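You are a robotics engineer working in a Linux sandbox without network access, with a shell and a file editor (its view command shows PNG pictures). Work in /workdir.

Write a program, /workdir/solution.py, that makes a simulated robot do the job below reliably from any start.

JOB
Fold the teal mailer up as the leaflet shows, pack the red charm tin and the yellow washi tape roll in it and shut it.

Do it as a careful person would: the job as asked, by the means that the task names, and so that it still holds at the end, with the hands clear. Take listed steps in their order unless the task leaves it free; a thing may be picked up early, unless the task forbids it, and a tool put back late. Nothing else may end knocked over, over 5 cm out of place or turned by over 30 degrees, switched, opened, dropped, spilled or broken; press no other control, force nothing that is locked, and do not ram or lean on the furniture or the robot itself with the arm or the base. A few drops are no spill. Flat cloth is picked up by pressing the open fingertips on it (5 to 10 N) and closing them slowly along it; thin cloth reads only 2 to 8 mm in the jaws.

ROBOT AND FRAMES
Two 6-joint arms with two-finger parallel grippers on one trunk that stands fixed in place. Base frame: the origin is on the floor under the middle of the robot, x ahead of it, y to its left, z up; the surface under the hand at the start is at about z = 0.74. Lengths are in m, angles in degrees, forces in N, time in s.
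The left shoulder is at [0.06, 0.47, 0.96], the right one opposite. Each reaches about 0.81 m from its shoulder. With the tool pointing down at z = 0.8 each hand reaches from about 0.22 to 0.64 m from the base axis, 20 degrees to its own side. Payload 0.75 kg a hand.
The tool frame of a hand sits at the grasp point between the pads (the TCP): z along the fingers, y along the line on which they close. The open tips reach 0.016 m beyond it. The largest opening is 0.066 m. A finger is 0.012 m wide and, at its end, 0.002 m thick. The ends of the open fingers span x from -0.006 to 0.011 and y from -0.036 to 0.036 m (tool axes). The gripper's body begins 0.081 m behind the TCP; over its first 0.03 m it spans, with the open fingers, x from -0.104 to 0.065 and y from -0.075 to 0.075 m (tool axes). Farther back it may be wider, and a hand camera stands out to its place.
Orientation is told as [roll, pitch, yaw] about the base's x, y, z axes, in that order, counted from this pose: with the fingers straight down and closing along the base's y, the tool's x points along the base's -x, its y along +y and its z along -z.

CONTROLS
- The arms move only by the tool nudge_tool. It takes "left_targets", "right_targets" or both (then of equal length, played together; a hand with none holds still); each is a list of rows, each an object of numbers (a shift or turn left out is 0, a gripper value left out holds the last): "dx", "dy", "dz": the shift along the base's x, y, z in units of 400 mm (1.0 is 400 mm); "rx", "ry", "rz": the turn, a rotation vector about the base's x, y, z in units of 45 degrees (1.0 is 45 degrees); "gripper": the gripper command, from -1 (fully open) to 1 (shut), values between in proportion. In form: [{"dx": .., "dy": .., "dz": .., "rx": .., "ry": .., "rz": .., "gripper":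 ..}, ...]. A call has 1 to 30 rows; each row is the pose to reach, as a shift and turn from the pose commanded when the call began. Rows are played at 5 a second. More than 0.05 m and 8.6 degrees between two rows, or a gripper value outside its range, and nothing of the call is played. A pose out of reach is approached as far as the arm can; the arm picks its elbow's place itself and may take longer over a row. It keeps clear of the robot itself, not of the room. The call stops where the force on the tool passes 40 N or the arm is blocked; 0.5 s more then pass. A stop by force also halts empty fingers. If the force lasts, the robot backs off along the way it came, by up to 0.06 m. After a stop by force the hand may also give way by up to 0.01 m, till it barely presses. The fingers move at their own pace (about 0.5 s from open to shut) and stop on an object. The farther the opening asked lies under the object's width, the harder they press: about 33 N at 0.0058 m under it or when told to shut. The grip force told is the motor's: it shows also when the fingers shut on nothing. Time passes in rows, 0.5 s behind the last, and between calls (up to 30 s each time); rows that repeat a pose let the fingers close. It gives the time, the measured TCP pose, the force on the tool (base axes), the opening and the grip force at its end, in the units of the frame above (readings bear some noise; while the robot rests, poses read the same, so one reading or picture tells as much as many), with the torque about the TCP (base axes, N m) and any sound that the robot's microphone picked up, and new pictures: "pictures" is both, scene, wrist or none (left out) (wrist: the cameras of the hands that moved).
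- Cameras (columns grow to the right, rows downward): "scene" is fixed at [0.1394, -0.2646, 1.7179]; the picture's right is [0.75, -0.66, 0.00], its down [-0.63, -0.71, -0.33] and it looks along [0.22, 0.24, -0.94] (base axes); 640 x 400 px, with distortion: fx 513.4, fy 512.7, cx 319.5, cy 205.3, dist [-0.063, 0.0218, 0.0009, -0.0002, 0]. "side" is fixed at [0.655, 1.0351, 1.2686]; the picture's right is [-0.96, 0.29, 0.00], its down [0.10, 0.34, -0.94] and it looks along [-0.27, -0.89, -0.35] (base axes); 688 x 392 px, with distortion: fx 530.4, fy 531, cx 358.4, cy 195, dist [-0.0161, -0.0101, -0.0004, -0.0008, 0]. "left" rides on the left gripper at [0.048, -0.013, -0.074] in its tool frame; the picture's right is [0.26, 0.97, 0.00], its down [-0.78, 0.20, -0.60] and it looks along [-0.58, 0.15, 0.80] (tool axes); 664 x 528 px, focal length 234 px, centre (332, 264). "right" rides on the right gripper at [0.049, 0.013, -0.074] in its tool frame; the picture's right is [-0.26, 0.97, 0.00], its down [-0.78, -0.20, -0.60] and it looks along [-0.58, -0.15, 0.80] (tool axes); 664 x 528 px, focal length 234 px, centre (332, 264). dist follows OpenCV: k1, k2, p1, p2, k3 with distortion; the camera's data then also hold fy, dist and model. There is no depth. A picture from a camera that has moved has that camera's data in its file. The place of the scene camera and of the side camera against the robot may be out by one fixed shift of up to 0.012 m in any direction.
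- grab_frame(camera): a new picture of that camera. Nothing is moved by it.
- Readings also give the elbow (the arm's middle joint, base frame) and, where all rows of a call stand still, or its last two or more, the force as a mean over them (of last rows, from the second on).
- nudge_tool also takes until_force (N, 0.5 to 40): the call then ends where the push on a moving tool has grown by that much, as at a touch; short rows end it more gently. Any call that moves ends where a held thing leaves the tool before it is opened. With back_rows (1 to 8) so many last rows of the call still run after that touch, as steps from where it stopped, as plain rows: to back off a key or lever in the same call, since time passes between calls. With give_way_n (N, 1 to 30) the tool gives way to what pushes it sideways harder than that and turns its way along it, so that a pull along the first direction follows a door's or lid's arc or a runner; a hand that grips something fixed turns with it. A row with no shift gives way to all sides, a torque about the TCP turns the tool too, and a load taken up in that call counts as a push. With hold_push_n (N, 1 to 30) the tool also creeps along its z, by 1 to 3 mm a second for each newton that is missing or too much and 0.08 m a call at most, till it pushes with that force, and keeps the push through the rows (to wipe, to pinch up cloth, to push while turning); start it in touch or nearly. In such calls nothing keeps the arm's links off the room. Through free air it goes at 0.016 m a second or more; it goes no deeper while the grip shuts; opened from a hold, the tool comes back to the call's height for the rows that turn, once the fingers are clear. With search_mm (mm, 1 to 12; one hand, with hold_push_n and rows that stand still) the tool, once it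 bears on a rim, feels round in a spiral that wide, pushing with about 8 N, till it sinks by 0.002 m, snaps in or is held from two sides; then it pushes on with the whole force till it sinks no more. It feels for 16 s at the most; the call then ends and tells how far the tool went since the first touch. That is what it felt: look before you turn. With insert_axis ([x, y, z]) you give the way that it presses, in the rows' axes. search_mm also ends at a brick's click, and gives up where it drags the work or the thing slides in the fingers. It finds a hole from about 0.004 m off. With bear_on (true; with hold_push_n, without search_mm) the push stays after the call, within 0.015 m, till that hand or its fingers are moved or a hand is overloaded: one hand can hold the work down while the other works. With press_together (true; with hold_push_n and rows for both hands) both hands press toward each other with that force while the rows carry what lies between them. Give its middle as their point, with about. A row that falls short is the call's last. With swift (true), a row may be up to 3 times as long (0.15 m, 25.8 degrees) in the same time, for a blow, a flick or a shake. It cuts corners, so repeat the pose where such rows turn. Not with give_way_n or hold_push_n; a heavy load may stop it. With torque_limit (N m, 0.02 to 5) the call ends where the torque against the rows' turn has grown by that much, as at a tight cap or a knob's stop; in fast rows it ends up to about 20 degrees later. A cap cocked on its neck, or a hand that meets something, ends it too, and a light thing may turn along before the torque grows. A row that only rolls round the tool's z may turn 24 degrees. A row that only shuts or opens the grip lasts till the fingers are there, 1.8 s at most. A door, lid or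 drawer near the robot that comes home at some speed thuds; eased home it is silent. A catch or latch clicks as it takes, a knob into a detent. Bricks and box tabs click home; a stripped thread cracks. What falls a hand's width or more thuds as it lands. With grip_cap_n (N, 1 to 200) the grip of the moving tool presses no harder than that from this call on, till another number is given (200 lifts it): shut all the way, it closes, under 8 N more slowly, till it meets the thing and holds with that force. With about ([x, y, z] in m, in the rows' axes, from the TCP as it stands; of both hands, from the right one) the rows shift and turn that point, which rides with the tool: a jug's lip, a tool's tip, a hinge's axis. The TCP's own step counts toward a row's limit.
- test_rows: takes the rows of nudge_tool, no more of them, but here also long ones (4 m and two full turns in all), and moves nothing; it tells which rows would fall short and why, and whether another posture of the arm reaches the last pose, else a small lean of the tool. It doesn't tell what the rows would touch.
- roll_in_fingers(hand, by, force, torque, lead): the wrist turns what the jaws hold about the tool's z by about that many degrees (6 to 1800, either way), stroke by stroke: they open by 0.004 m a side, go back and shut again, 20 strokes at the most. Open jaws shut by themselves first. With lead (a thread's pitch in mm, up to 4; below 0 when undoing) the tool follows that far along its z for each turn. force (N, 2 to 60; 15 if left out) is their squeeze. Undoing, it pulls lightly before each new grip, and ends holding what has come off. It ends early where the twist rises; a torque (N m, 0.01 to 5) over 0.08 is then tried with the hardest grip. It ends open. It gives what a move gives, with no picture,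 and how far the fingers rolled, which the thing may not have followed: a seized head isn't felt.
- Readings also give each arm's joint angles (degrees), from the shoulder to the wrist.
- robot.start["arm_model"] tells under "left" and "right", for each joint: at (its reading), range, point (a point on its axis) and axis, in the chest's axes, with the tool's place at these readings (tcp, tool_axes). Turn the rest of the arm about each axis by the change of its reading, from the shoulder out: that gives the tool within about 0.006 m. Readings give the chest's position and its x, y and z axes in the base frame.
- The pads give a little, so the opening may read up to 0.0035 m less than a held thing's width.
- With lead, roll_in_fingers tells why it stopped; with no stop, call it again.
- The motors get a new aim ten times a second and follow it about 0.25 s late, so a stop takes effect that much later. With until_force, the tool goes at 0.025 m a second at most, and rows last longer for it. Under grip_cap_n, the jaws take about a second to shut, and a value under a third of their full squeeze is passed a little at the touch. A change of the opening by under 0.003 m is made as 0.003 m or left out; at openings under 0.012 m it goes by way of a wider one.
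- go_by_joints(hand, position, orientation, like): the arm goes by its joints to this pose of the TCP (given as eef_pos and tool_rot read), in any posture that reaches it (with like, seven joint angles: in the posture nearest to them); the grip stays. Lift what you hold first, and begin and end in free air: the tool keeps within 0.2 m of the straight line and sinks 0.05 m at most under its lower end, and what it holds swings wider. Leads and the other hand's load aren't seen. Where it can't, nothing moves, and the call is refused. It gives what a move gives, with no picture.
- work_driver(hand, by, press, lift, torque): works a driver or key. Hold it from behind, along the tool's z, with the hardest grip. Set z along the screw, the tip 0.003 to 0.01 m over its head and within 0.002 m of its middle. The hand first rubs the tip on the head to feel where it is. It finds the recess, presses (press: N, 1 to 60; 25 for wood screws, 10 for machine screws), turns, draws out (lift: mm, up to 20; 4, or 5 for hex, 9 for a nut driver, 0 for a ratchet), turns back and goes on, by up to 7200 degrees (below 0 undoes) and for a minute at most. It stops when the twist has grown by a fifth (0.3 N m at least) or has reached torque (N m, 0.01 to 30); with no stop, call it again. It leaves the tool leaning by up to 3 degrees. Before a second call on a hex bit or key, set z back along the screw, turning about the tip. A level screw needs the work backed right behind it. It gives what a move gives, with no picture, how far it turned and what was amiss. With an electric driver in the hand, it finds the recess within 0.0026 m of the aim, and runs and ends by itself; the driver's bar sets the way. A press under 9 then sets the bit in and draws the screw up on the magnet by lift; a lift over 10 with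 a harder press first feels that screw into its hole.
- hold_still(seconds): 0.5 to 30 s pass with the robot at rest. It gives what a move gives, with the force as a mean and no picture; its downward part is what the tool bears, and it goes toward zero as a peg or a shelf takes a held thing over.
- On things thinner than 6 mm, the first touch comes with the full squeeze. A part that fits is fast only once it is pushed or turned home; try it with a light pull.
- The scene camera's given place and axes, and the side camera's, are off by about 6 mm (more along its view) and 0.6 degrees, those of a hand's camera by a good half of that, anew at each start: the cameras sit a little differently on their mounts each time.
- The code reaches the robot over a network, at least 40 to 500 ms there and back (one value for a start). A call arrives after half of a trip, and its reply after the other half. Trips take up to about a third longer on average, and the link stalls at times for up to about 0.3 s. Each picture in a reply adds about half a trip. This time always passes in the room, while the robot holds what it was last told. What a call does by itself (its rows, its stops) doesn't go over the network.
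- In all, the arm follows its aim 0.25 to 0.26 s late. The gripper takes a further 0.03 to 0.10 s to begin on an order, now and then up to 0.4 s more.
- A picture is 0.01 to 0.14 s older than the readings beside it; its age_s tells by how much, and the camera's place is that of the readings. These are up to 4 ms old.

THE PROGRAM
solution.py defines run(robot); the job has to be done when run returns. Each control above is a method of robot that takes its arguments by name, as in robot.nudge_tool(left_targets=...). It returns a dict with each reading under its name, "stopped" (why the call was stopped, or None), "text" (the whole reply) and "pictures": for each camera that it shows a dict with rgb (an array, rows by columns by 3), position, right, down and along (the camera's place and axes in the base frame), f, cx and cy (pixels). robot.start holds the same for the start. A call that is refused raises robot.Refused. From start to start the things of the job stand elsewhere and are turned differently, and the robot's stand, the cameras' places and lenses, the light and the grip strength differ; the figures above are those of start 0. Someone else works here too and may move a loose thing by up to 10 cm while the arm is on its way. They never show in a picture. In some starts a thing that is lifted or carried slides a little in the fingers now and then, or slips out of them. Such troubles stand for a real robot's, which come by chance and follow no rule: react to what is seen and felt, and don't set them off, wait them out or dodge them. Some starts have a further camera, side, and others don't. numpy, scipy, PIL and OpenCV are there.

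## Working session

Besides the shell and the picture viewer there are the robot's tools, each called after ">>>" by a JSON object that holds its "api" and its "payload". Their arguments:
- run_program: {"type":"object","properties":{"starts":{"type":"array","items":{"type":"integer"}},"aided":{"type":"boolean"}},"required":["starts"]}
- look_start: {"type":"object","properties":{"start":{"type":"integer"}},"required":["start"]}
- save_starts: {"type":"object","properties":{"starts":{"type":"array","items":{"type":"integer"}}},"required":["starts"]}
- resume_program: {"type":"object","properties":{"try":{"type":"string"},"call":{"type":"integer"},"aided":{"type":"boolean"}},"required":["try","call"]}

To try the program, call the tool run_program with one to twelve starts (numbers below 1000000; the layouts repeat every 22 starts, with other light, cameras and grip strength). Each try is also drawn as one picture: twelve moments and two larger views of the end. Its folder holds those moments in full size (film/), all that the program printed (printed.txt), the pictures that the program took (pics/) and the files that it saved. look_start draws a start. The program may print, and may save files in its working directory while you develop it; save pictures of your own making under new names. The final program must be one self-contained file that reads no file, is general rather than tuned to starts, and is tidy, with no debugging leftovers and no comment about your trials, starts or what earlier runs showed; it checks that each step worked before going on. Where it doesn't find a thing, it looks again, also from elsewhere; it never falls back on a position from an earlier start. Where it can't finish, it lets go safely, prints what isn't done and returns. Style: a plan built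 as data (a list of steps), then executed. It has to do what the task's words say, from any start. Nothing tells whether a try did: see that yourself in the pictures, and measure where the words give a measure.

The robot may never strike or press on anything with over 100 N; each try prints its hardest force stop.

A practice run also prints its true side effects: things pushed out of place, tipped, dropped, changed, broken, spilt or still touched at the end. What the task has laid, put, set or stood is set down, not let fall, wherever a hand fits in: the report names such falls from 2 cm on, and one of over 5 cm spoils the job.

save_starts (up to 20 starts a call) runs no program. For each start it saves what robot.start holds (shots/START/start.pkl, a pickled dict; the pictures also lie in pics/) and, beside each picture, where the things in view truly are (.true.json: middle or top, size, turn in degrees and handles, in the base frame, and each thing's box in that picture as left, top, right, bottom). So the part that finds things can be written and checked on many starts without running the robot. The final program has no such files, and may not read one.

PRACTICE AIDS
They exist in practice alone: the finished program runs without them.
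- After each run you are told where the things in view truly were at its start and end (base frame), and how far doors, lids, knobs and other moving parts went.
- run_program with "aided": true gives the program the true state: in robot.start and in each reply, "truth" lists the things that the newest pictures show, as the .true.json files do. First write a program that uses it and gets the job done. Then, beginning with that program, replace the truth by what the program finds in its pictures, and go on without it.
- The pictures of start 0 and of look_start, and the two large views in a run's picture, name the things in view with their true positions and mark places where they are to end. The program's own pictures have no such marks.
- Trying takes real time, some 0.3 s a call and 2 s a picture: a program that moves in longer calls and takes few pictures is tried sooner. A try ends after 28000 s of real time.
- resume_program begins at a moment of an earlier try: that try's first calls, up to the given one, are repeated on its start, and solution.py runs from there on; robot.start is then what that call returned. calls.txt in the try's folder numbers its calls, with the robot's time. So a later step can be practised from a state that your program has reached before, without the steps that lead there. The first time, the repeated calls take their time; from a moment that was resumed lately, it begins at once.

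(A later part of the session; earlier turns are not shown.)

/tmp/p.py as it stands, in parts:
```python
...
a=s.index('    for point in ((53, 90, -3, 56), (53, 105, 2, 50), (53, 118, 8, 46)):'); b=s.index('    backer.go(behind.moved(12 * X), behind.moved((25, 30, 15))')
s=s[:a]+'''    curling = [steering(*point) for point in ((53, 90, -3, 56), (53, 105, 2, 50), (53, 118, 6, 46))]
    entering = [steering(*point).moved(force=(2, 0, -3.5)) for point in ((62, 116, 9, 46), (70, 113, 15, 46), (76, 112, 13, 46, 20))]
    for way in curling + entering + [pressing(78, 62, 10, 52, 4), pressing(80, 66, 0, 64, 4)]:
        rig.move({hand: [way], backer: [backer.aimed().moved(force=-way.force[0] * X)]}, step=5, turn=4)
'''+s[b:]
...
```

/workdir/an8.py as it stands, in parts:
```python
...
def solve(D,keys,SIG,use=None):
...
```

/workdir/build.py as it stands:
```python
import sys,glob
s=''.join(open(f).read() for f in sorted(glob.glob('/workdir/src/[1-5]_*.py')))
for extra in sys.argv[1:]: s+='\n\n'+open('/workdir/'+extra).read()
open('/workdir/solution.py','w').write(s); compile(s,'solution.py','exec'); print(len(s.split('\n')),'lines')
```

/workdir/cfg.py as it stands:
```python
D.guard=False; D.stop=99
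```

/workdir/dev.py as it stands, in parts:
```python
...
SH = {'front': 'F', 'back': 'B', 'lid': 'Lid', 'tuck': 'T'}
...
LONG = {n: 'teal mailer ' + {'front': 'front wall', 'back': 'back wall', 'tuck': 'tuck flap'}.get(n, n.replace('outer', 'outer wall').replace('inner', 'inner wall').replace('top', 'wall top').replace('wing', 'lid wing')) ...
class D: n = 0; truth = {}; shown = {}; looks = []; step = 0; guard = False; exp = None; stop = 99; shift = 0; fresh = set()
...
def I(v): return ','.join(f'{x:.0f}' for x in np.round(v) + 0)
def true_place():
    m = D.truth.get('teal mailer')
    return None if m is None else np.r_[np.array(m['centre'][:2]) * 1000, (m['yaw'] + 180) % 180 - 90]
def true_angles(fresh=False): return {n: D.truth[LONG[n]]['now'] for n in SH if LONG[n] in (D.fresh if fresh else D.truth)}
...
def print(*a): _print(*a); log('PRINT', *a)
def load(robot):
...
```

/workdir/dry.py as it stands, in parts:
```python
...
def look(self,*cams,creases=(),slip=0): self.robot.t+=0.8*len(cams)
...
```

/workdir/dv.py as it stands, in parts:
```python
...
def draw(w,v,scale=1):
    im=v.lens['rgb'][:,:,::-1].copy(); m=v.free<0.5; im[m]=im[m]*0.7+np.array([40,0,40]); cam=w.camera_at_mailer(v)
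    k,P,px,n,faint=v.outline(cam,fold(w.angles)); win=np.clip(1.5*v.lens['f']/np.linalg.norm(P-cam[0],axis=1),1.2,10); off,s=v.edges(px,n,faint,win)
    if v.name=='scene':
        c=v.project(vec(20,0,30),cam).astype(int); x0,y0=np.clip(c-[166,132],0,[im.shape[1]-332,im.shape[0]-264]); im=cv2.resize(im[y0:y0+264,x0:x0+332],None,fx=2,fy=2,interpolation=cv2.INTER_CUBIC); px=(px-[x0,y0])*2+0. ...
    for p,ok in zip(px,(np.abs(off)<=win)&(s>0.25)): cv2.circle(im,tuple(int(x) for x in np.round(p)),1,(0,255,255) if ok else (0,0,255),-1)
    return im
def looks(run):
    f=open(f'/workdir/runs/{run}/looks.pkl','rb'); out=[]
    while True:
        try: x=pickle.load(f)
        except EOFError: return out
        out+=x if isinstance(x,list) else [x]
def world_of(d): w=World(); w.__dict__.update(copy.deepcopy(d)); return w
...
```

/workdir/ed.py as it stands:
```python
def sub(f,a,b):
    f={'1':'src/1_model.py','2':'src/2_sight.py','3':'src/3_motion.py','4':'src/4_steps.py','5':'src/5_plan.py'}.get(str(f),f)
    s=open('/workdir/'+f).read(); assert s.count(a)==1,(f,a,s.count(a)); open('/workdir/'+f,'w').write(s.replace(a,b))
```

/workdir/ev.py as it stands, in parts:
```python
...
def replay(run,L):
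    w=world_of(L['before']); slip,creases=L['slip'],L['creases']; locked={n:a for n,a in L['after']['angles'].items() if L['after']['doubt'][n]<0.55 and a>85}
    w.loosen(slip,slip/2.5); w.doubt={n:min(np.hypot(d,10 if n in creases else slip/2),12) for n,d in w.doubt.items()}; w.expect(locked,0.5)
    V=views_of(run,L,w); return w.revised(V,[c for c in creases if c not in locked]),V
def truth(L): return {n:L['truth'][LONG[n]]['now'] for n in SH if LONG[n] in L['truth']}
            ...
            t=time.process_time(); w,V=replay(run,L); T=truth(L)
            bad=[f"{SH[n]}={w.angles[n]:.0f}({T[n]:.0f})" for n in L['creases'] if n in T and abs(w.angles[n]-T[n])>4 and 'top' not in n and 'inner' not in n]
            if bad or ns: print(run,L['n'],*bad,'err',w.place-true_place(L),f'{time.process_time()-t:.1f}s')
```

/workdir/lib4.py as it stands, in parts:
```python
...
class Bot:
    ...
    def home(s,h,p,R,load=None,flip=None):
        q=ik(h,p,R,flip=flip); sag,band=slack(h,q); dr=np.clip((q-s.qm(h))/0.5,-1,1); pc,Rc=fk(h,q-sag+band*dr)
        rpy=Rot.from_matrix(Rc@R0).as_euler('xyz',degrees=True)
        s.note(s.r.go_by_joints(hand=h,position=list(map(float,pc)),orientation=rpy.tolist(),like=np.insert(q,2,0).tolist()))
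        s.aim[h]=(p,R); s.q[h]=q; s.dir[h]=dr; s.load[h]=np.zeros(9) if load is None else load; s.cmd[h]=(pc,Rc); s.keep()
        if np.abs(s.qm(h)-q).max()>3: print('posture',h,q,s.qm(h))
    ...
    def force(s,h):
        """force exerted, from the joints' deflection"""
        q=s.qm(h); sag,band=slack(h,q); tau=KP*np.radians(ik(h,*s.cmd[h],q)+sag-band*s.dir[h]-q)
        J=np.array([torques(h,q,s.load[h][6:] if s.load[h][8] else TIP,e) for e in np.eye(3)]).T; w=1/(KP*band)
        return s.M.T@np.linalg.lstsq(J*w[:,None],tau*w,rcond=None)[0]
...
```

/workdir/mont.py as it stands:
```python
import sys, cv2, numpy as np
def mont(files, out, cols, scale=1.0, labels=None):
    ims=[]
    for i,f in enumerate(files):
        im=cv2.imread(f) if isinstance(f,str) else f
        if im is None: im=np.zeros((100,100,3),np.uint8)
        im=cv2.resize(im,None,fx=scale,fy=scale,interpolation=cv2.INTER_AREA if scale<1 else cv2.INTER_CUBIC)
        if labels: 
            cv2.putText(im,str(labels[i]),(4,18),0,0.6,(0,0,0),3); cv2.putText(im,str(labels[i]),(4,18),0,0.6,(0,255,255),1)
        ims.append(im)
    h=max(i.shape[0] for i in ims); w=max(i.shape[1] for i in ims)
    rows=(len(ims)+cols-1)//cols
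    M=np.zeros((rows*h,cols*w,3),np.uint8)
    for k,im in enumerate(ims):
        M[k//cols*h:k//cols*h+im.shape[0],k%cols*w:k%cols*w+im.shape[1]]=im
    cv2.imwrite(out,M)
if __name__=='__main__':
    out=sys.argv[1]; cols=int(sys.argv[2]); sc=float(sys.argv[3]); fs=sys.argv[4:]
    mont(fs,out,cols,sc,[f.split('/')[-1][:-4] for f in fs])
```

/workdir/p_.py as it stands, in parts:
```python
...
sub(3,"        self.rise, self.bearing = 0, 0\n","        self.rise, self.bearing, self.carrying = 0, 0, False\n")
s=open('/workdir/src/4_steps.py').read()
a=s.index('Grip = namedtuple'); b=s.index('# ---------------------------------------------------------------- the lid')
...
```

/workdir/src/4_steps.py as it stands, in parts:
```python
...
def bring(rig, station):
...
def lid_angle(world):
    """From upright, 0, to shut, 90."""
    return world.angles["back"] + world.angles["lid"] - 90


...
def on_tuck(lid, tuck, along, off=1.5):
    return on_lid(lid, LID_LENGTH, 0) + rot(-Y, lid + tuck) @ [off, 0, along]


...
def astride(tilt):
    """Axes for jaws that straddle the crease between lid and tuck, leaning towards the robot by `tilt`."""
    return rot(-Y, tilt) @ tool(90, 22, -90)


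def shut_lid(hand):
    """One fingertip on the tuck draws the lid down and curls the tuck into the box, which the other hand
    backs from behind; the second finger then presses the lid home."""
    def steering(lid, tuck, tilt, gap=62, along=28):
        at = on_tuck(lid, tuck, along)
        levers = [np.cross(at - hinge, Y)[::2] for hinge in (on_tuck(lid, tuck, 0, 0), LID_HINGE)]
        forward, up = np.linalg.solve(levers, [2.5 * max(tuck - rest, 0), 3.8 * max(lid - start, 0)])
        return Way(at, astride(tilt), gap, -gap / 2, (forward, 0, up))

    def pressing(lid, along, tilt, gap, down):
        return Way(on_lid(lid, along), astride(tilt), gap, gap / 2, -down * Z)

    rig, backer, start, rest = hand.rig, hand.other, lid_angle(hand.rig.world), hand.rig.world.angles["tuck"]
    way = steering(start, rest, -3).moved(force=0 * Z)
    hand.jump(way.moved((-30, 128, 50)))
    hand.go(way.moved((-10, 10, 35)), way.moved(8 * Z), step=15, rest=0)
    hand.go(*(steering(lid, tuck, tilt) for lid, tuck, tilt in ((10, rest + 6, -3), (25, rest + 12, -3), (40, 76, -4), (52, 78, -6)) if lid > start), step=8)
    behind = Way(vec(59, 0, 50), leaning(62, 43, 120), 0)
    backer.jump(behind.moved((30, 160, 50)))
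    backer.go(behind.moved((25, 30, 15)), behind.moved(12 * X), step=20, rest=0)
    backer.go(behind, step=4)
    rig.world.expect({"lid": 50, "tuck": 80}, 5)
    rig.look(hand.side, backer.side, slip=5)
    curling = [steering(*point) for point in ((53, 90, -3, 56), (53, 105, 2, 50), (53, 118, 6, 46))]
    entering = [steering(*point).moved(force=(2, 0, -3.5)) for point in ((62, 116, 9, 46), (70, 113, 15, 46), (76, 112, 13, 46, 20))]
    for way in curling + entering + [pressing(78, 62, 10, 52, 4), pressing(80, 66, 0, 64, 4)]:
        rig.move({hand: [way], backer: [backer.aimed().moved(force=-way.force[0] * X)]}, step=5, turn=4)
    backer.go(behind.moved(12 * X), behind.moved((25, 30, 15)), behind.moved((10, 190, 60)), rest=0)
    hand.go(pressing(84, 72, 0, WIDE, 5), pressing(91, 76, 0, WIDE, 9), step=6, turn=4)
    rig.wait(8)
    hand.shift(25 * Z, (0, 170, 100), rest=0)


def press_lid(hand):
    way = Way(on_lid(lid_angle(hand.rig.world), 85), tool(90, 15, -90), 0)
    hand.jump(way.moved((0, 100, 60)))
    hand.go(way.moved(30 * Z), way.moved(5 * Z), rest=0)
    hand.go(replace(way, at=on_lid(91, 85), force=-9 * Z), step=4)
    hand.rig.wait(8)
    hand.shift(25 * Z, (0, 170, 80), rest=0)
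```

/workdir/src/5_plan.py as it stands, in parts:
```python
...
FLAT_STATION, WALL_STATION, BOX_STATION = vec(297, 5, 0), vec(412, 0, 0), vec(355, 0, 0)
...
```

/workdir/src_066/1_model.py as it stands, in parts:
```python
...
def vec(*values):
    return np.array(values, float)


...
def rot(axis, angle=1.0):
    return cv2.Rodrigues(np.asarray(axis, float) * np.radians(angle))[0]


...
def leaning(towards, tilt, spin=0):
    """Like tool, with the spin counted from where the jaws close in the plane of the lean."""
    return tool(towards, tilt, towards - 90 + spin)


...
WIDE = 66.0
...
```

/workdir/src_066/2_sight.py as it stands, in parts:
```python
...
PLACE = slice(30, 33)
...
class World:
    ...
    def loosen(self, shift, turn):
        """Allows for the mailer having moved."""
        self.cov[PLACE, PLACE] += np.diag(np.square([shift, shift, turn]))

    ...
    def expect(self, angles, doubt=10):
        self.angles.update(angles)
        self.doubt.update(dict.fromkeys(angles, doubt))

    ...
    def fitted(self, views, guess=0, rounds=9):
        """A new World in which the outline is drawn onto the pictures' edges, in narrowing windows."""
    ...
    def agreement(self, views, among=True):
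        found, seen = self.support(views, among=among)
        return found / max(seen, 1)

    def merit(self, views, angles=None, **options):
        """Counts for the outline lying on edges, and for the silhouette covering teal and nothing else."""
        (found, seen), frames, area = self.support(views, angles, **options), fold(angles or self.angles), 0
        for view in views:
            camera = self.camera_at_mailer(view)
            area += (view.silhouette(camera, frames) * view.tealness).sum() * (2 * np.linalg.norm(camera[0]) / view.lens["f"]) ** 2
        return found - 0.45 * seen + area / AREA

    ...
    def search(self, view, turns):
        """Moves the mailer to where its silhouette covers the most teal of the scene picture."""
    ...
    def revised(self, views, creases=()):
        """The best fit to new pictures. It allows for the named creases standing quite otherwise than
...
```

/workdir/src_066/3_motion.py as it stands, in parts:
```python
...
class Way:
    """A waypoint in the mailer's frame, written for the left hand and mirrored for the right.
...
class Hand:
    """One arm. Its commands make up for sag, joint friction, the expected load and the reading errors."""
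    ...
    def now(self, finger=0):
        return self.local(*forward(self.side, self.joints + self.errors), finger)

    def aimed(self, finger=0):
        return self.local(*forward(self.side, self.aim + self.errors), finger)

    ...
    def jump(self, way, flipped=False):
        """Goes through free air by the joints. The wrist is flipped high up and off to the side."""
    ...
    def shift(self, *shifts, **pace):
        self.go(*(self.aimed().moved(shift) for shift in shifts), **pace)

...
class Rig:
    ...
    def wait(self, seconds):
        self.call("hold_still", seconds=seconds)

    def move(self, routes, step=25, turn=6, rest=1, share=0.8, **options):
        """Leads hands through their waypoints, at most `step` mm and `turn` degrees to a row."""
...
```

```bash
cd /workdir; cat dv.py; cat > t.py <<'E'
exec(open('dv.py').read())
import glob,re,pickle
exec(open('dev.py').read().split('class D')[0].split('\n',3)[3])
for d in sorted(glob.glob('runs/070_start*'))+['runs/066_start16']:
    log=open(d+'/log.txt').read()
    pre=log.split('##### 17')[0]; n=re.findall(r'=== (\d+) surveyed',pre)[-1]
    st=pickle.load(open(f'{d}/state{n}.pkl','rb')); a=st['world']['angles']; T={k:st['truth'][LONG[k]]['now'] for k in SH}
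    def pt(a,al): 
        l=a['back']+a['lid']-90; return rot(-Y,a['back']-90)@(Z*59)+rot(-Y,l)@(Z*109.8)+rot(-Y,l+a['tuck'])@(Z*al)
    l=a['back']+a['lid']-90
    mine=Z*59+rot(-Y,l)@(Z*109.8)+rot(-Y,l+a['tuck'])@(Z*28)
    lt=T['back']+T['lid']-90
    e=rot(-Y,lt+T['tuck']).T@(mine-pt(T,0))
    print(d[5:],' '.join(f"{SH[k]}={a[k]:.0f}({T[k]:.0f})" for k in ('back','lid','tuck','left wing','right wing','left outer','right outer')),'off/along',e[0].round(1),e[2].round(1))
E
python3 t.py
```

```text
exec(open('/workdir/src/1_model.py').read()+open('/workdir/src/2_sight.py').read())
import pickle,time,copy,glob,json
from mont import mont
np.set_printoptions(precision=1,suppress=True,linewidth=200)
def draw(w,v,scale=1):
    im=v.lens['rgb'][:,:,::-1].copy(); m=v.free<0.5; im[m]=im[m]*0.7+np.array([40,0,40]); cam=w.camera_at_mailer(v)
    k,P,px,n,faint=v.outline(cam,fold(w.angles)); win=np.clip(1.5*v.lens['f']/np.linalg.norm(P-cam[0],axis=1),1.2,10); off,s=v.edges(px,n,faint,win)
    if v.name=='scene':
        c=v.project(vec(20,0,30),cam).astype(int); x0,y0=np.clip(c-[166,132],0,[im.shape[1]-332,im.shape[0]-264]); im=cv2.resize(im[y0:y0+264,x0:x0+332],None,fx=2,fy=2,interpolation=cv2.INTER_CUBIC); px=(px-[x0,y0])*2+0.5
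    for p,ok in zip(px,(np.abs(off)<=win)&(s>0.25)): cv2.circle(im,tuple(int(x) for x in np.round(p)),1,(0,255,255) if ok else (0,0,255),-1)
    return im
def looks(run):
    f=open(f'/workdir/runs/{run}/looks.pkl','rb'); out=[]
    while True:
        try: x=pickle.load(f)
        except EOFError: return out
        out+=x if isinstance(x,list) else [x]
def world_of(d): w=World(); w.__dict__.update(copy.deepcopy(d)); return w
def views_of(run,L,w):
    V=[]
    for v in L['views']:
        if 'png' in v: im=cv2.imdecode(v['png'],1)
        else:
            grabs=[int(l.split()[0]) for l in open(f'/workdir/runs/{run}/calls.txt') if 'grab_frame' in l]
            im=cv2.imread([f for f in sorted(glob.glob(f"/workdir/runs/{run}/pics/*.png")) if '/000_' not in f][grabs.index(v['n'])])[:,:,::-1]
        V.append(View(v['name'],{**v['read'],'pictures':{v['name']:{**v['lens'],'rgb':im}}})); w.mask_robot(V[-1])
    return V
def true_place(L): m=L['truth']['teal mailer']; return np.r_[np.array(m['centre'][:2])*1000,(m['yaw']+180)%180-90]
070_start12 B=88(89) Lid=1(-1) T=59(59) wL=94(92) wR=92(93) oL=90(90) oR=90(90) off/along -2.0 30.6
070_start14 B=87(89) Lid=3(-1) T=59(60) wL=94(94) wR=95(95) oL=90(90) oR=90(90) off/along -3.3 32.3
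070_start15 B=86(89) Lid=3(-1) T=58(59) wL=95(92) wR=93(93) oL=90(90) oR=90(90) off/along -3.1 32.0
070_start16 B=89(89) Lid=-1(-1) T=56(59) wL=92(90) wR=92(93) oL=90(90) oR=90(90) off/along 0.5 28.9
070_start17 B=87(89) Lid=2(-1) T=59(59) wL=95(92) wR=92(93) oL=90(90) oR=90(90) off/along -2.6 31.4
070_start18 B=87(89) Lid=2(-1) T=57(57) wL=94(94) wR=92(92) oL=90(90) oR=90(90) off/along -2.6 30.7
070_start2 B=88(89) Lid=1(-1) T=59(60) wL=94(93) wR=93(94) oL=90(90) oR=90(90) off/along -2.0 31.0
070_start20 B=86(89) Lid=4(-1) T=58(60) wL=95(94) wR=93(93) oL=90(90) oR=90(90) off/along -3.4 32.9
070_start21 B=87(89) Lid=3(-1) T=58(60) wL=94(92) wR=92(92) oL=90(90) oR=90(90) off/along -2.8 32.1
070_start9 B=89(89) Lid=-0(-1) T=58(58) wL=95(93) wR=91(90) oL=90(90) oR=90(90) off/along -1.3 29.5
066_start16 B=88(89) Lid=0(-1) T=52(59) wL=112(95) wR=95(92) oL=90(90) oR=90(90) off/along 2.2 29.6
```

```bash
cd /workdir; cp -r src src_070; cat > t.py <<'E'
from ed import sub
sub(2,'''            moved = deepcopy(self)
            moved.search(views[0], np.arange(-48, 49, 8))
            moved.loosen(10, 3)
            moved = moved.fitted(views[:1])
            world, start = max((world, self), (moved.fitted(views), moved), key=lambda pair: pair[0].merit(views))
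''','''            shapes = [{}] + [{name: angle} for name in creases[:1] for angle in (0, 30, 60, 90)]
            moved = [self.relocated(views[0], angles) for angles in shapes]
            world, start = max([(world, self)] + [(m.fitted(views), m) for m in moved], key=lambda pair: pair[0].merit(views))
''')
sub(2,'''    def rescanned(self, views, creases):''','''    def relocated(self, view, angles):
        world = deepcopy(self)
        world.expect(angles)
        world.search(view, np.arange(-48, 49, 8))
        world.loosen(10, 3)
        return world.fitted([view])

    def rescanned(self, views, creases):''')
E
python3 t.py; python3 ev.py 070_start14:498,503,521,539,557 070_start18:479,484,497,502; grep -n "LOOK slr" runs/070_start18/log.txt | tail -5 | cut -c1-150
```

```text
070_start14 498 wL=105(93) wR=109(95) err [3.3 2.2 0.2] 7.6s
070_start14 503 F=64(90) Lid=25(2) T=16(62) wL=88(93) wR=99(95) err [31.6 -0.3  0.1] 15.6s
070_start14 521 Lid=35(2) T=120(63) err [21.5  2.2  0.1] 13.9s
070_start14 539 Lid=18(2) T=50(63) wL=99(93) wR=99(95) err [1.8 2.5 0.2] 7.0s
070_start14 557 Lid=11(2) wR=83(95) err [-7.5  0.9 -0.3] 6.7s
070_start18 479 Lid=11(5) T=53(61) wR=88(92) err [12.1 -2.5  0.2] 15.5s
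070_start18 497 T=75(61) wR=98(92) err [ 2.5  0.1 -0.4] 7.0s
436:439 LOOK slr 363,-3,0 err [2.3, 0.2, 0.4] ag [0.72, 0.77, 0.74] 1.0s 
457:461 LOOK slr 363,-3,0 err [2.2, 1.1, 0.3] ag [0.67, 0.77, 0.67] 1.0s 
476:479 LOOK slr 336,-5,-3 err [13.8, 0.7, -0.1] ag [0.61, 0.46, 0.4] 8.3s Lid=19 T=116 wL=95(94) wR=96(92)
494:497 LOOK slr 296,-1,-5 err [4.5, 0.2, -0.5] ag [0.83, 0.58, 0.73] 7.9s Lid=13 T=54 wL=96(94) wR=96(92)
519:523 LOOK slr 277,-1,-4 err [2.4, 0.4, -0.2] ag [0.82, 0.85, 0.76] 3.5s Lid=90 T=116 wL=65(94) wR=71(92)
```

```bash
cd /workdir; cat > t.py <<'E'
import sys; sys.argv=['x']
__name__='x'
exec(open('ev.py').read())
ims=[]
for run,n in (('070_start14',498),('070_start18',479)):
    L=[L for L in looks(run) if L.get('n')==n][0]
    w,V=replay(run,L); T=truth(L)
    print(n,{SH[k]:(round(w.angles[k]),round(T[k])) for k in SH if abs(w.angles[k]-T[k])>2},w.place-true_place(L),[round(w.agreement([v]),2) for v in V],w.merit(V))
    ims+=[draw(w,v) for v in V]
    g=world_of(L['before']); g.loosen(2,1); g.expect(T,2); g.state[PLACE]=true_place(L)+[2,1,0]; g=g.fitted(V)
    print('  true:',{SH[k]:(round(g.angles[k]),round(T[k])) for k in SH if abs(g.angles[k]-T[k])>2},g.place-true_place(L),[round(g.agreement([v]),2) for v in V],g.merit(V))
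mont(ims,'v/a.png',3,0.7)
E
python3 t.py
```

```text
498 {'F': (86, 90), 'T': (58, 62), 'wL': (105, 93), 'tR': (90, 93), 'iR': (90, 86), 'wR': (109, 95)} [3.3 2.2 0.2] [np.float64(0.91), np.float64(0.82), np.float64(0.64)] 1529.7159247068466
  true: {} [2.3 1.9 0.1] [np.float64(0.85), np.float64(0.77), np.float64(0.59)] 1478.2323306287913
479 {'F': (83, 90), 'Lid': (11, 5), 'T': (53, 61), 'wL': (91, 94), 'tR': (90, 93), 'iR': (90, 86), 'wR': (88, 92)} [12.1 -2.5  0.2] [np.float64(0.71), np.float64(0.47), np.float64(0.38)] 1311.2952277897984
  true: {} [2.  0.4 0.2] [np.float64(0.55), np.float64(0.86), np.float64(0.85)] 1541.2983245814248
```

View /workdir/v/a.png

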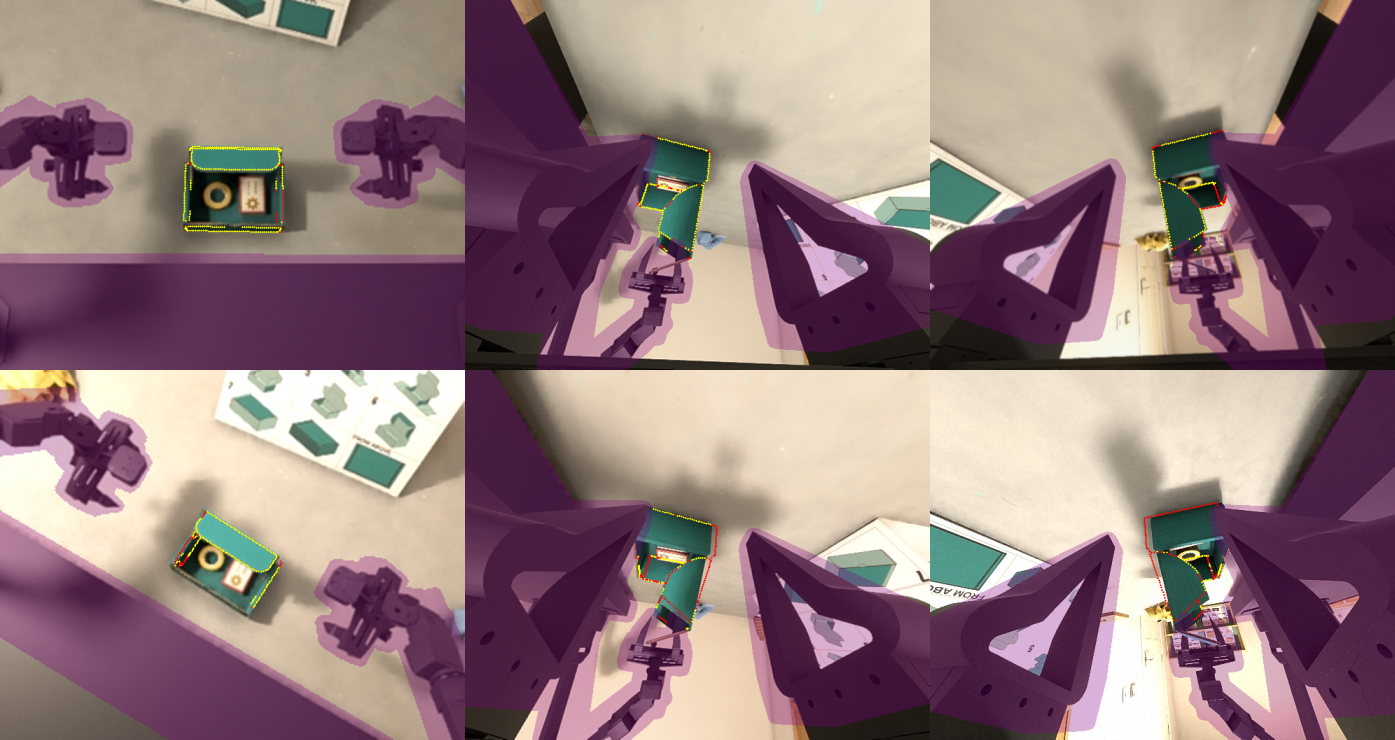

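```bash
cd /workdir; cat > t.py <<'E'
from ed import sub
sub(2,'''            world, start = max([(world, self)] + [(m.fitted(views), m) for m in moved], key=lambda pair: pair[0].merit(views))
''','''            fits = [(m.fitted(views, guess), m) for m in moved for guess in (0, m.fitted(views[:1]).state - m.state)]
            world, start = max([(world, self)] + fits, key=lambda pair: pair[0].merit(views))
''')
sub(2,'''        world.loosen(10, 3)
        return world.fitted([view])
''','''        world.loosen(10, 3)
        return world
''')
E
python3 t.py; cat > bm.py <<'E'
import sys; args=sys.argv[1:]; sys.argv=['x']; __name__='x'
exec(open('ev.py').read())
for a in args[1:]: exec(open(a).read())
half=int(args[0]); rng=np.random.default_rng(1); cases=[]
for run,n in (('070_start14',498),('070_start18',479),('070_start18',497),('070_start14',539)):
    L=[L for L in looks(run) if L.get('n')==n][0]; cases.append((run,L,'real'))
    if n in(497,539): L['before']['angles'].update({k:a for k,a in truth(L).items()}); L['before']['angles'].update(lid=50,tuck=80)
for s in (12,15,17,20,21,2,9,16):
    run=f'070_start{s}'; S=[L for L in looks(run) if len(L['views'])==3 and L['creases'] and L['step']>=4]
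    for i in rng.choice(np.arange(1,len(S)),4,replace=False):
        L=copy.deepcopy(S[i]); d=rng.normal(size=3)*[30,30,8]; L['before']['state'][PLACE]+=d; wrong=rng.random()<0.5 and 'outer' not in L['creases'][0]
        if wrong: L['before']['angles'].update({k:S[i-1]['after']['angles'][k] for k in L['creases']})
        cases.append((run,L,f'{d.round()} {"wrong" if wrong else ""}'))
ok=0; tt=0
for run,L,tag in cases[half::2]:
    t=time.process_time(); w,V=replay(run,L); tt+=time.process_time()-t; T=truth(L)
    ref=true_place(L)+[2,1,0] if tag=='real' else L['after']['state'][PLACE]
    e=w.place-ref; bad=[f"{SH[n]}={w.angles[n]:.0f}({T[n]:.0f})" for n in T if abs(w.angles[n]-T[n])>9 and 'top' not in n and 'inner' not in n and (tag=='real' or abs(w.angles[n]-L['after']['angles'][n])>6)]
    good=np.abs(e).max()<4 and not bad; ok+=good
    if not good: print(run[4:],L['n'],'step',L['step'],tag,*bad,'err',e,[round(float(w.agreement([v])),2) for v in V],flush=True)
print('ok',ok,'of',len(cases[half::2]),f'{tt:.0f}s')
E
export OMP_NUM_THREADS=1 OPENBLAS_NUM_THREADS=1; (python3 bm.py 0 > v/b0.txt 2>&1 &  python3 bm.py 1 > v/b1.txt 2>&1; wait); cat v/b0.txt v/b1.txt
```

```text
start14 498 step 17 real T=76(62) err [0.8 1.3 0.1] [0.9, 0.84, 0.68]
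start18 497 step 17 real T=72(61) err [ 0.7 -1.1  0.2] [0.49, 0.83, 0.9]
start12 498 step 17 [-22.  -5.  -4.] wrong Lid=112(91) wR=112(93) err [-0.7 -1.1 -0.1] [0.92, 0.86, 0.74]
start15 497 step 17 [-33. -11.  16.]  wR=73(93) err [-1.3 -0.1  0.2] [0.79, 0.81, 0.76]
start20 507 step 17 [-29. -33.   2.] wrong wL=63(93) err [-0.1 -0.3 -0.1] [0.91, 0.87, 0.78]
ok 13 of 18 101s
start18 479 step 17 real T=72(61) err [ 0.  -1.7  0.2] [0.51, 0.93, 0.84]
start14 539 step 17 real T=74(63) err [-0.4  1.   0.1] [0.88, 0.82, 0.76]
start20 170 step 6 [ 8. 27. -3.]  eLF=0(-21) eRF=-0(-21) err [ 0.1  1.  -0.1] [0.82, 0.82, 0.83]
start2 532 step 17 [ 11. -26. -12.] wrong Lid=107(92) T=60(88) wR=120(94) err [ 0.3 -1.   0. ] [0.9, 0.89, 0.77]
start9 558 step 17 [-30. -38.   5.] wrong Lid=108(91) T=64(88) err [-0.8 -0.4  0.2] [0.86, 0.82, 0.78]
ok 13 of 18 77s
```

```bash
cd /workdir
cat > t.py <<'E'
from ed import sub
sub(4,'''    rig, backer, start, rest = hand.rig, hand.other, lid_angle(hand.rig.world), hand.rig.world.angles["tuck"]
    way = steering(start, rest, -3).moved(force=0 * Z)
    hand.jump(way.moved((-30, 128, 50)))
    hand.go(way.moved((-10, 10, 35)), way.moved(8 * Z), step=15, rest=0)
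    hand.go(*(steering(lid, tuck, tilt) for lid, tuck, tilt in ((10, rest + 6, -3), (25, rest + 12, -3), (40, 76, -4), (52, 78, -6)) if lid > start), step=8)
''','''    def drawing(lid, tuck):
        return Way(on_tuck(lid, tuck, 21), astride(-3), 62, -31, -(0.6 + lid / 30) * Z)

    rig, backer = hand.rig, hand.other
    if lid_angle(rig.world) < 15:
        bring(rig, BOX_STATION)
    start, rest = lid_angle(rig.world), rig.world.angles["tuck"]
    way = drawing(start, rest).moved(force=0 * Z)
    hand.jump(way.moved((-30, 128, 50)))
    hand.go(way.moved((-10, 10, 35)), way.moved(8 * Z), step=15, rest=0)
    hand.go(*(drawing(lid, min(max(78 + lid / 3, rest + 14), 92)) for lid in np.linspace(start, max(start, 52), 5)), step=5)
''')
sub(4,'rig.world.expect({"lid": 50, "tuck": 80}, 5)','rig.world.expect({"lid": 50, "tuck": 92}, 5)')
E
python3 t.py
cat > x1.py <<'E'
def exp(rig):
    hand = rig.hands['right']; _go = Hand.go
    def go(self, *ways, **k):
        if self is hand and k.get('step') == 5 and len(ways) == 5 and SPLIT:
            for w in ways: _go(self, w, **k); rep()
        else:
            _go(self, *ways, **k)
            if self is hand and k.get('step') == 5: rep()
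    def rep():
        t = true_angles(); l = t['lid'] + t['back'] - 90
        p = hand.now(-hand.width / 2).at; e = rot(-Y, l + t['tuck']).T @ (p - on_tuck(l, t['tuck'], 0, 0) - vec(*(true_place() - P0)[:2], 0) * [1, -1, 1])
        log('RES', f"lid {l:.0f} T {t['tuck']:.0f} off {e[0]:.1f} along {e[2]:.1f}", I(true_place() - P0))
    P0 = true_place(); Hand.go = go
    return True
SPLIT = True
D.exp = exp
E
python3 build.py dev.py cfg.py x1.py; python3 dry.py 18 17 18 2>&1 | tail -8; cat resume.txt | tail -3
```

```text
1609 lines
17 tuck the lid in 58
     shut_lid r reach -574 
     shut_lid J l panel 14 fing left wing
69.82307812904938
066_start16/state442.pkl
070_start14/state480.pkl
070_start18/state461.pkl
```

>>> {"api": "resume_program", "payload": {"try": "070_start18", "call": 461, "aided": true}}

```text
start 18: the program ran to its end; ended at 872 s after 33 calls; force stops 0; side effects: none; picture: runs/074_start18/film.png
truly, at the start (base frame, m): teal mailer middle [0.248, 0.009, 0.741], turned -98.0 degrees; red charm tin middle [0.378, -0.346, 0.749], turned -76.0 degrees; teal mailer inside top [0.252, 0.008, 0.743], turned -98.0 degrees; yellow washi tape roll middle [0.347, 0.338, 0.748], turned -62.0 degrees; teal mailer right lid wing middle [0.404, -0.113, 0.741], turned to 0.0 degrees (shut 90.0, open 0.0); teal mailer right back ear middle [0.317, -0.112, 0.741], turned to 0.0 degrees (shut 90.0, open 0.0); teal mailer lid middle [0.417, -0.015, 0.741], turned to -0.0 degrees (shut 90.0, open 0.0); teal mailer right inner wall middle [0.223, -0.173, 0.741], turned to 0.0 degrees (shut 90.0, open 0.0); teal mailer right wall top middle [0.227, -0.141, 0.741], turned to 0.0 degrees (shut 90.0, open 0.0); teal mailer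 tuck flap middle [0.497, -0.027, 0.741], turned to -0.0 degrees (shut 90.0, open 0.0); teal mailer left wall top middle [0.269, 0.158, 0.741], turned to 0.0 degrees (shut 90.0, open 0.0); teal mailer right outer wall middle [0.232, -0.108, 0.741], turned to -0.0 degrees (shut 90.0, open 0.0); teal mailer left inner wall middle [0.274, 0.19, 0.741], turned to 0.0 degrees (shut 90.0, open 0.0); teal mailer left back ear middle [0.348, 0.106, 0.741], turned to 0.0 degrees (shut 90.0, open 0.0); teal mailer left outer wall middle [0.265, 0.125, 0.741], turned to -0.0 degrees (shut 90.0, open 0.0); teal mailer back wall middle [0.334, -0.003, 0.741], turned to -0.0 degrees (shut 90.0, open 0.0)
truly, at the end (base frame, m): teal mailer middle [0.339, -0.005, 0.741], turned -89.0 degrees; teal mailer inside top [0.343, -0.005, 0.743], turned -89.0 degrees; yellow washi tape roll middle [0.343, 0.029, 0.751], turned -52.0 degrees; teal mailer right wall top middle [0.341, -0.09, 0.8], turned to 93.5 degrees (shut 90.0, open 0.0); teal mailer left wall top middle [0.338, 0.08, 0.801], turned to 84.5 degrees (shut 90.0, open 0.0); teal mailer right outer wall middle [0.341, -0.094, 0.771], turned to 89.5 degrees (shut 90.0, open 0.0); teal mailer left outer wall middle [0.338, 0.083, 0.771], turned to 89.6 degrees (shut 90.0, open 0.0); teal mailer right inner wall middle [0.341, -0.086, 0.771], turned to 85.8 degrees (shut 90.0, open 0.0); teal mailer right lid wing middle [0.341, -0.081, 0.777], turned to 92.9 degrees (shut 90.0, open 0.0); teal mailer left inner wall middle [0.338, 0.076, 0.772], turned to 94.8 degrees (shut 90.0, open 0.0); teal mailer left lid wing middle [0.339, 0.07, 0.777], turned to 94.6 degrees (shut 90.0, open 0.0); teal mailer lid middle [0.34,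 -0.005, 0.798], turned to 91.2 degrees (shut 90.0, open 0.0); teal mailer tuck flap middle [0.286, -0.006, 0.77], turned to 88.3 degrees (shut 90.0, open 0.0); teal mailer front wall middle [0.283, -0.006, 0.771], turned to 89.2 degrees (shut 90.0, open 0.0); teal mailer back wall middle [0.395, -0.004, 0.771], turned to 91.2 degrees (shut 90.0, open 0.0); napkin middle [0.5, -0.552, 0.76], its own corners [[0.491, -0.464, 0.741], [0.478, -0.535, 0.746], [0.49, -0.657, 0.741], [0.581, -0.493, 0.741]], 24% lying open
truly, parts that move: teal mailer right lid wing turns from 90 (shut) to 0 (open) degrees: 0 at the start, 0 to 93 on the way, 92.9 at the end; teal mailer right back ear turns from 90 (shut) to 0 (open) degrees: 0 at the start, 0 to 0 on the way, 0 at the end; teal mailer lid turns from 90 (shut) to 0 (open) degrees: -0 at the start, -1.4 to 91.3 on the way, 91.2 at the end; teal mailer right inner wall turns from 90 (shut) to 0 (open) degrees: 0 at the start, 0 to 85.8 on the way, 85.8 at the end; teal mailer right wall top turns from 90 (shut) to 0 (open) degrees: 0 at the start, 0 to 93.6 on the way, 93.5 at the end; teal mailer tuck flap turns from 90 (shut) to 0 (open) degrees: -0 at the start, -0 to 135.1 on the way, 88.3 at the end; teal mailer left wall top turns from 90 (shut) to 0 (open) degrees: 0 at the start, 0 to 84.7 on the way, 84.5 at the end; teal mailer right outer wall turns from 90 (shut) to 0 (open) degrees: -0 at the start, -0 to 89.6 on the way, 89.5 at the end
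finished
```

```bash
cd /workdir; sed -e 's/carry_out\///' runs/074_start18/log.txt | cut -c1-140 | grep -v jump
```

```text
##### 16 fold the right wing in
##### 17 tuck the lid in
466 820s shut_lid r:e(-1,0,1) w62 13N | -3,0,0  |  
467 822s shut_lid r:e(0,-1,5) w62 15N | -3,0,0  | T=74 
RES lid -0 T 74 off 5.6 along 21.5 0,0,0
468 824s shut_lid r:e(2,-1,5) w62 13N | -3,0,0  | B=91 Lid=10 T=82 
RES lid 11 T 82 off 5.7 along 21.6 0,0,0
469 826s shut_lid r:e(0,-1,5) w62 12N | -3,0,0  | Lid=24 T=89 
RES lid 25 T 89 off 6.6 along 20.1 0,0,0
470 828s shut_lid r:e(-4,-3,2) w62 10N | -2,0,0  | Lid=34 T=95 
RES lid 36 T 95 off 7.0 along 29.1 1,0,0
471 830s shut_lid r:e(-4,-2,3) w62 7N | -2,0,0  | Lid=45 
RES lid 46 T 96 off 6.7 along 33.7 1,0,0
473 835s shut_lid l:e(-3,-1,2) w0 11N | -2,0,0  |  
474 837s shut_lid l:e(1,0,0) w0 16N | -2,0,0  |  
476 LOOK rl 360,-2,0 err [-0.8, 0.5, 0.4] ag [0.45, 0.87] 0.5s Lid=49(45)
=== 476 looked
477 839s shut_lid l:e(0,-1,1) w0 13N r:e(4,-1,4) w55 7N | 0,-1,0  | Lid=48 T=100 
478 841s shut_lid l:e(-2,-1,1) w0 10N r:e(1,0,0) w49 8N | -2,-1,1  | Lid=51 T=114 
479 843s shut_lid l:e(-6,-2,2) w0 4N r:e(7,3,0) w48 8N | -5,-3,2  | Lid=42 T=130 
480 844s shut_lid l:e(-7,-4,3) w0 4N r:e(10,4,5) w45 7N | -5,-4,2  | Lid=51 T=134 
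481 846s shut_lid l:e(-7,-4,4) w0 3N r:e(10,3,6) w46 8N | -5,-3,2  | Lid=61 
482 848s shut_lid l:e(-6,-4,4) w0 3N r:e(10,1,7) w48 16N | -5,-2,2  | Lid=66 
483 848s shut_lid l:e(1,-1,3) w0 15N r:e(10,1,6) w54 15N | -7,-1,2  | Lid=68 T=130 
484 850s shut_lid l:e(1,-1,3) w0 13N r:e(7,2,0) w65 7N | -12,-2,1  | Lid=80 T=98 
485 853s shut_lid l:e(0,0,-1) w0 11N | -12,-2,1  |  
486 854s shut_lid r:e(9,3,3) w64 23N | -20,-3,1  | Lid=91 T=88 
487 863s shut_lid  | -20,-3,1  |  
488 866s shut_lid r:e(-1,0,0) w64 8N | -21,-3,1  |  
490 870s stand_off/grip l:e(0,0,-1) w66 8N | -21,-3,1  |  
494 LOOK slr 342,-5,1 err [2.9, 0.5, 0.0] ag [0.53, 0.93, 0.83] 8.8s Lid=89(91) T=90(88) wL=92(95) wR=92(93)
=== 494 surveyed
##### 18 press the lid home
PRINT finished
```

```bash
cd /workdir; cat > t.py <<'E'
s=open('src/4_steps.py').read()
a=s.index('def shut_lid(hand):'); b=s.index('def press_lid(hand):')
s=s[:a]+'''def shut_lid(hand):
    """With the jaws astride the lid's far edge, the front finger draws the lid down by the tuck and curls that
    into the box, which the other hand backs from behind; the rear finger then presses the lid home."""
    def steering(lid, tuck, tilt, along, force=(0, 0, 0)):
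        return Way(on_tuck(lid, tuck, along), astride(tilt), 46, -23, force)

    def pressing(lid, along, tilt, gap, down):
        return Way(on_lid(lid, along), astride(tilt), gap, gap / 2, -down * Z)

    rig, backer = hand.rig, hand.other
    if lid_angle(rig.world) < 15:
        bring(rig, BOX_STATION)
    start, rest = lid_angle(rig.world), rig.world.angles["tuck"]
    way = steering(start, rest, -3, 21)
    hand.jump(way.moved((-30, 128, 50)))
    hand.go(way.moved((-10, 10, 35)), way.moved(8 * Z), step=15, rest=0)
    hand.go(*(steering(lid, np.clip(78 + lid / 3, rest + 14, 92), -3, 21, -(0.6 + lid / 30) * Z)
              for lid in np.linspace(start, max(start, 52), 5)), step=5)
    behind = Way(vec(59, 0, 50), leaning(62, 43, 120), 0)
    backer.jump(behind.moved((30, 160, 50)))
    backer.go(behind.moved((25, 30, 15)), behind.moved(12 * X), step=20, rest=0)
    backer.go(behind, step=4)
    rig.world.expect({"lid": 50, "tuck": 92}, 5)
    rig.look(hand.side, backer.side, slip=5)
    for way in (steering(53, 105, 1, 25, (1.5, 0, -3)), steering(53, 118, 6, 28, (3, 0, -4)), steering(62, 116, 9, 28, (2, 0, -3.5)),
                steering(70, 113, 15, 28, (2, 0, -3.5)), steering(76, 112, 13, 20, (2, 0, -3.5)),
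                pressing(78, 62, 10, 52, 4), pressing(80, 66, 0, 64, 4)):
        rig.move({hand: [way], backer: [backer.aimed().moved(force=-way.force[0] * X)]}, step=5, turn=4)
    backer.go(behind.moved(12 * X), behind.moved((25, 30, 15)), behind.moved((10, 190, 60)), rest=0)
    hand.go(pressing(84, 72, 0, WIDE, 5), pressing(91, 76, 0, WIDE, 9), step=6, turn=4)
    rig.wait(8)
    hand.shift(25 * Z, (0, 170, 100), rest=0)


'''+s[b:]
open('src/4_steps.py','w').write(s)
exec(open('src/1_model.py').read()); 
LID_HINGE, LID_LENGTH = vec(56.5, 0, 60.5), 109.8
def on_lid(lid, along, off=1.5): return LID_HINGE + rot(-Y, lid) @ [off, 0, along]
def on_tuck(lid, tuck, along, off=1.5): return on_lid(lid, LID_LENGTH, 0) + rot(-Y, lid + tuck) @ [off, 0, along]
for lid,tuck in ((53,90),(53,105),(53,118)):
    at = on_tuck(lid, tuck, 28); levers = [np.cross(at - hinge, Y)[::2] for hinge in (on_tuck(lid, tuck, 0, 0), LID_HINGE)]
    print(lid,tuck,[np.linalg.solve(levers, [k * (tuck - 59), 3.8 * lid]).round(1) for k in (2.5,1.6)])
E
python3 t.py; python3 build.py dev.py cfg.py x1.py; python3 dry.py 18 17 18 2>&1 | tail -4
```

```text
53 90 [array([ 1.5, -2.5]), array([ 0.5, -2.1])]
53 105 [array([ 3. , -3.3]), array([ 1.6, -2.7])]
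53 118 [array([ 4.5, -4. ]), array([ 2.7, -3.3])]
1604 lines
17 tuck the lid in 57
     shut_lid r reach -569 
     shut_lid J l panel 14 fing left wing
68.19367954919832
```

>>> {"api": "resume_program", "payload": {"try": "070_start18", "call": 461, "aided": true}}

```text
start 18: the program ran to its end; ended at 869 s after 32 calls; force stops 0; side effects: none; picture: runs/075_start18/film.png
truly, at the start (base frame, m): teal mailer middle [0.248, 0.009, 0.741], turned -98.0 degrees; red charm tin middle [0.378, -0.346, 0.749], turned -76.0 degrees; teal mailer inside top [0.252, 0.008, 0.743], turned -98.0 degrees; yellow washi tape roll middle [0.347, 0.338, 0.748], turned -62.0 degrees; teal mailer right lid wing middle [0.404, -0.113, 0.741], turned to 0.0 degrees (shut 90.0, open 0.0); teal mailer right back ear middle [0.317, -0.112, 0.741], turned to 0.0 degrees (shut 90.0, open 0.0); teal mailer lid middle [0.417, -0.015, 0.741], turned to -0.0 degrees (shut 90.0, open 0.0); teal mailer right inner wall middle [0.223, -0.173, 0.741], turned to 0.0 degrees (shut 90.0, open 0.0); teal mailer right wall top middle [0.227, -0.141, 0.741], turned to 0.0 degrees (shut 90.0, open 0.0); teal mailer tuck flap middle [0.497, -0.027, 0.741], turned to -0.0 degrees (shut 90.0, open 0.0); teal mailer left wall top middle [0.269, 0.158, 0.741], turned to 0.0 degrees (shut 90.0, open 0.0); teal mailer right outer wall middle [0.232, -0.108, 0.741], turned to -0.0 degrees (shut 90.0, open 0.0); teal mailer left inner wall middle [0.274, 0.19, 0.741], turned to 0.0 degrees (shut 90.0, open 0.0); teal mailer left back ear middle [0.348, 0.106, 0.741], turned to 0.0 degrees (shut 90.0, open 0.0); teal mailer left outer wall middle [0.265, 0.125, 0.741],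 turned to -0.0 degrees (shut 90.0, open 0.0); teal mailer back wall middle [0.334, -0.003, 0.741], turned to -0.0 degrees (shut 90.0, open 0.0)
truly, at the end (base frame, m): teal mailer middle [0.355, -0.004, 0.741], turned -89.0 degrees; teal mailer inside top [0.359, -0.004, 0.743], turned -89.0 degrees; yellow washi tape roll middle [0.358, 0.028, 0.751], turned -52.0 degrees; teal mailer right wall top middle [0.356, -0.09, 0.8], turned to 93.5 degrees (shut 90.0, open 0.0); teal mailer left wall top middle [0.354, 0.081, 0.801], turned to 84.5 degrees (shut 90.0, open 0.0); teal mailer right outer wall middle [0.356, -0.093, 0.771], turned to 89.5 degrees (shut 90.0, open 0.0); teal mailer left outer wall middle [0.354, 0.084, 0.771], turned to 89.6 degrees (shut 90.0, open 0.0); teal mailer right inner wall middle [0.356, -0.086, 0.771], turned to 85.8 degrees (shut 90.0, open 0.0); teal mailer right lid wing middle [0.356, -0.08, 0.777], turned to 92.9 degrees (shut 90.0, open 0.0); teal mailer left inner wall middle [0.354, 0.077, 0.772], turned to 94.7 degrees (shut 90.0, open 0.0); teal mailer left lid wing middle [0.354, 0.071, 0.777], turned to 94.6 degrees (shut 90.0, open 0.0); teal mailer lid middle [0.355, -0.004, 0.798], turned to 91.3 degrees (shut 90.0, open 0.0); teal mailer tuck flap middle [0.301, -0.005, 0.77], turned to 88.2 degrees (shut 90.0, open 0.0); teal mailer front wall middle [0.298, -0.005, 0.771], turned to 89.4 degrees (shut 90.0, open 0.0); teal mailer back wall middle [0.411, -0.004, 0.771], turned to 91.1 degrees (shut 90.0, open 0.0); napkin middle [0.5, -0.552, 0.76], its own corners [[0.491, -0.464, 0.741], [0.478, -0.535, 0.746], [0.49, -0.657, 0.741], [0.581, -0.493, 0.741]], 24% lying open
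truly, parts that move: teal mailer right lid wing turns from 90 (shut) to 0 (open) degrees: 0 at the start, 0 to 93 on the way, 92.9 at the end; teal mailer right back ear turns from 90 (shut) to 0 (open) degrees: 0 at the start, 0 to 0 on the way, 0 at the end; teal mailer lid turns from 90 (shut) to 0 (open) degrees: -0 at the start, -1.4 to 91.5 on the way, 91.3 at the end; teal mailer right inner wall turns from 90 (shut) to 0 (open) degrees: 0 at the start, 0 to 85.8 on the way, 85.8 at the end; teal mailer right wall top turns from 90 (shut) to 0 (open) degrees: 0 at the start, 0 to 93.6 on the way, 93.5 at the end; teal mailer tuck flap turns from 90 (shut) to 0 (open) degrees: -0 at the start, -0 to 115.3 on the way, 88.2 at the end; teal mailer left wall top turns from 90 (shut) to 0 (open) degrees: 0 at the start, 0 to 84.7 on the way, 84.5 at the end; teal mailer right outer wall turns from 90 (shut) to 0 (open) degrees: -0 at the start, -0 to 89.6 on the way, 89.5 at the end
finished
```

```bash
cd /workdir; sed -e 's/carry_out\///' runs/075_start18/log.txt | cut -c1-140 | grep -v jump
```

```text
##### 16 fold the right wing in
##### 17 tuck the lid in
466 820s shut_lid r:e(-1,0,1) w46 11N | -3,0,0  |  
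467 822s shut_lid r:e(1,-1,5) w46 15N | -3,0,0  | T=73 
RES lid -0 T 73 off 5.6 along 20.7 0,0,0
468 824s shut_lid r:e(2,-1,5) w46 13N | -3,0,0  | B=91 Lid=10 T=81 
RES lid 11 T 81 off 5.7 along 20.9 0,0,0
469 826s shut_lid r:e(0,-1,5) w46 11N | -3,0,0  | Lid=24 T=88 
RES lid 25 T 88 off 6.5 along 19.2 0,0,0
470 828s shut_lid r:e(-3,-3,3) w46 10N | -1,0,-1  | Lid=34 T=94 
RES lid 35 T 94 off 6.8 along 29.8 2,0,-1
471 830s shut_lid r:e(-2,-2,5) w47 6N | -1,0,-1  | Lid=48 T=92 
RES lid 49 T 92 off 6.8 along 26.6 2,0,-1
473 835s shut_lid l:e(-3,-1,2) w0 11N | -1,0,-1  |  
474 837s shut_lid l:e(2,0,0) w0 17N | -1,0,-1  |  
476 LOOK rl 361,-2,0 err [-0.7, 0.7, 0.6] ag [0.68, 0.68] 0.5s 
=== 476 looked
477 839s shut_lid l:e(2,1,0) w0 17N r:e(-4,-2,2) w46 5N | 1,0,0  | Lid=54 T=96 
478 840s shut_lid l:e(1,1,0) w0 6N r:e(-4,-2,-1) w46 9N | 1,0,0  | Lid=57 T=114 
479 842s shut_lid l:e(1,2,1) w0 5N r:e(0,-1,3) w47 6N | 0,0,1  | Lid=61 
480 843s shut_lid l:e(1,2,1) w0 5N r:e(0,-1,4) w47 7N | 0,0,1  | Lid=70 
481 844s shut_lid l:e(1,2,1) w0 3N r:e(0,-1,0) w48 11N | 0,0,1  | Lid=77 T=111 
482 845s shut_lid l:e(1,1,2) w0 8N r:e(0,0,-2) w53 7N | 0,0,1  | Lid=83 T=96 
483 846s shut_lid l:e(1,1,2) w0 8N r:e(3,3,-4) w64 9N | -3,-2,1  | Lid=86 T=94 
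484 849s shut_lid l:e(1,1,1) w0 11N | -3,-2,1  |  
485 851s shut_lid r:e(9,4,3) w66 25N | -4,-2,1  | Lid=92 T=88 
486 860s shut_lid  | -4,-2,1  |  
487 862s shut_lid r:e(-1,0,-1) w66 7N | -6,-2,1  |  
489 867s stand_off/grip l:e(-1,0,-1) w66 8N | -6,-2,1  |  
493 LOOK slr 357,-4,1 err [2.4, 0.4, -0.1] ag [0.65, 0.94, 0.82] 3.8s Lid=88(91) T=88(88) wL=104(95) wR=71(93)
=== 493 surveyed
##### 18 press the lid home
PRINT finished
```

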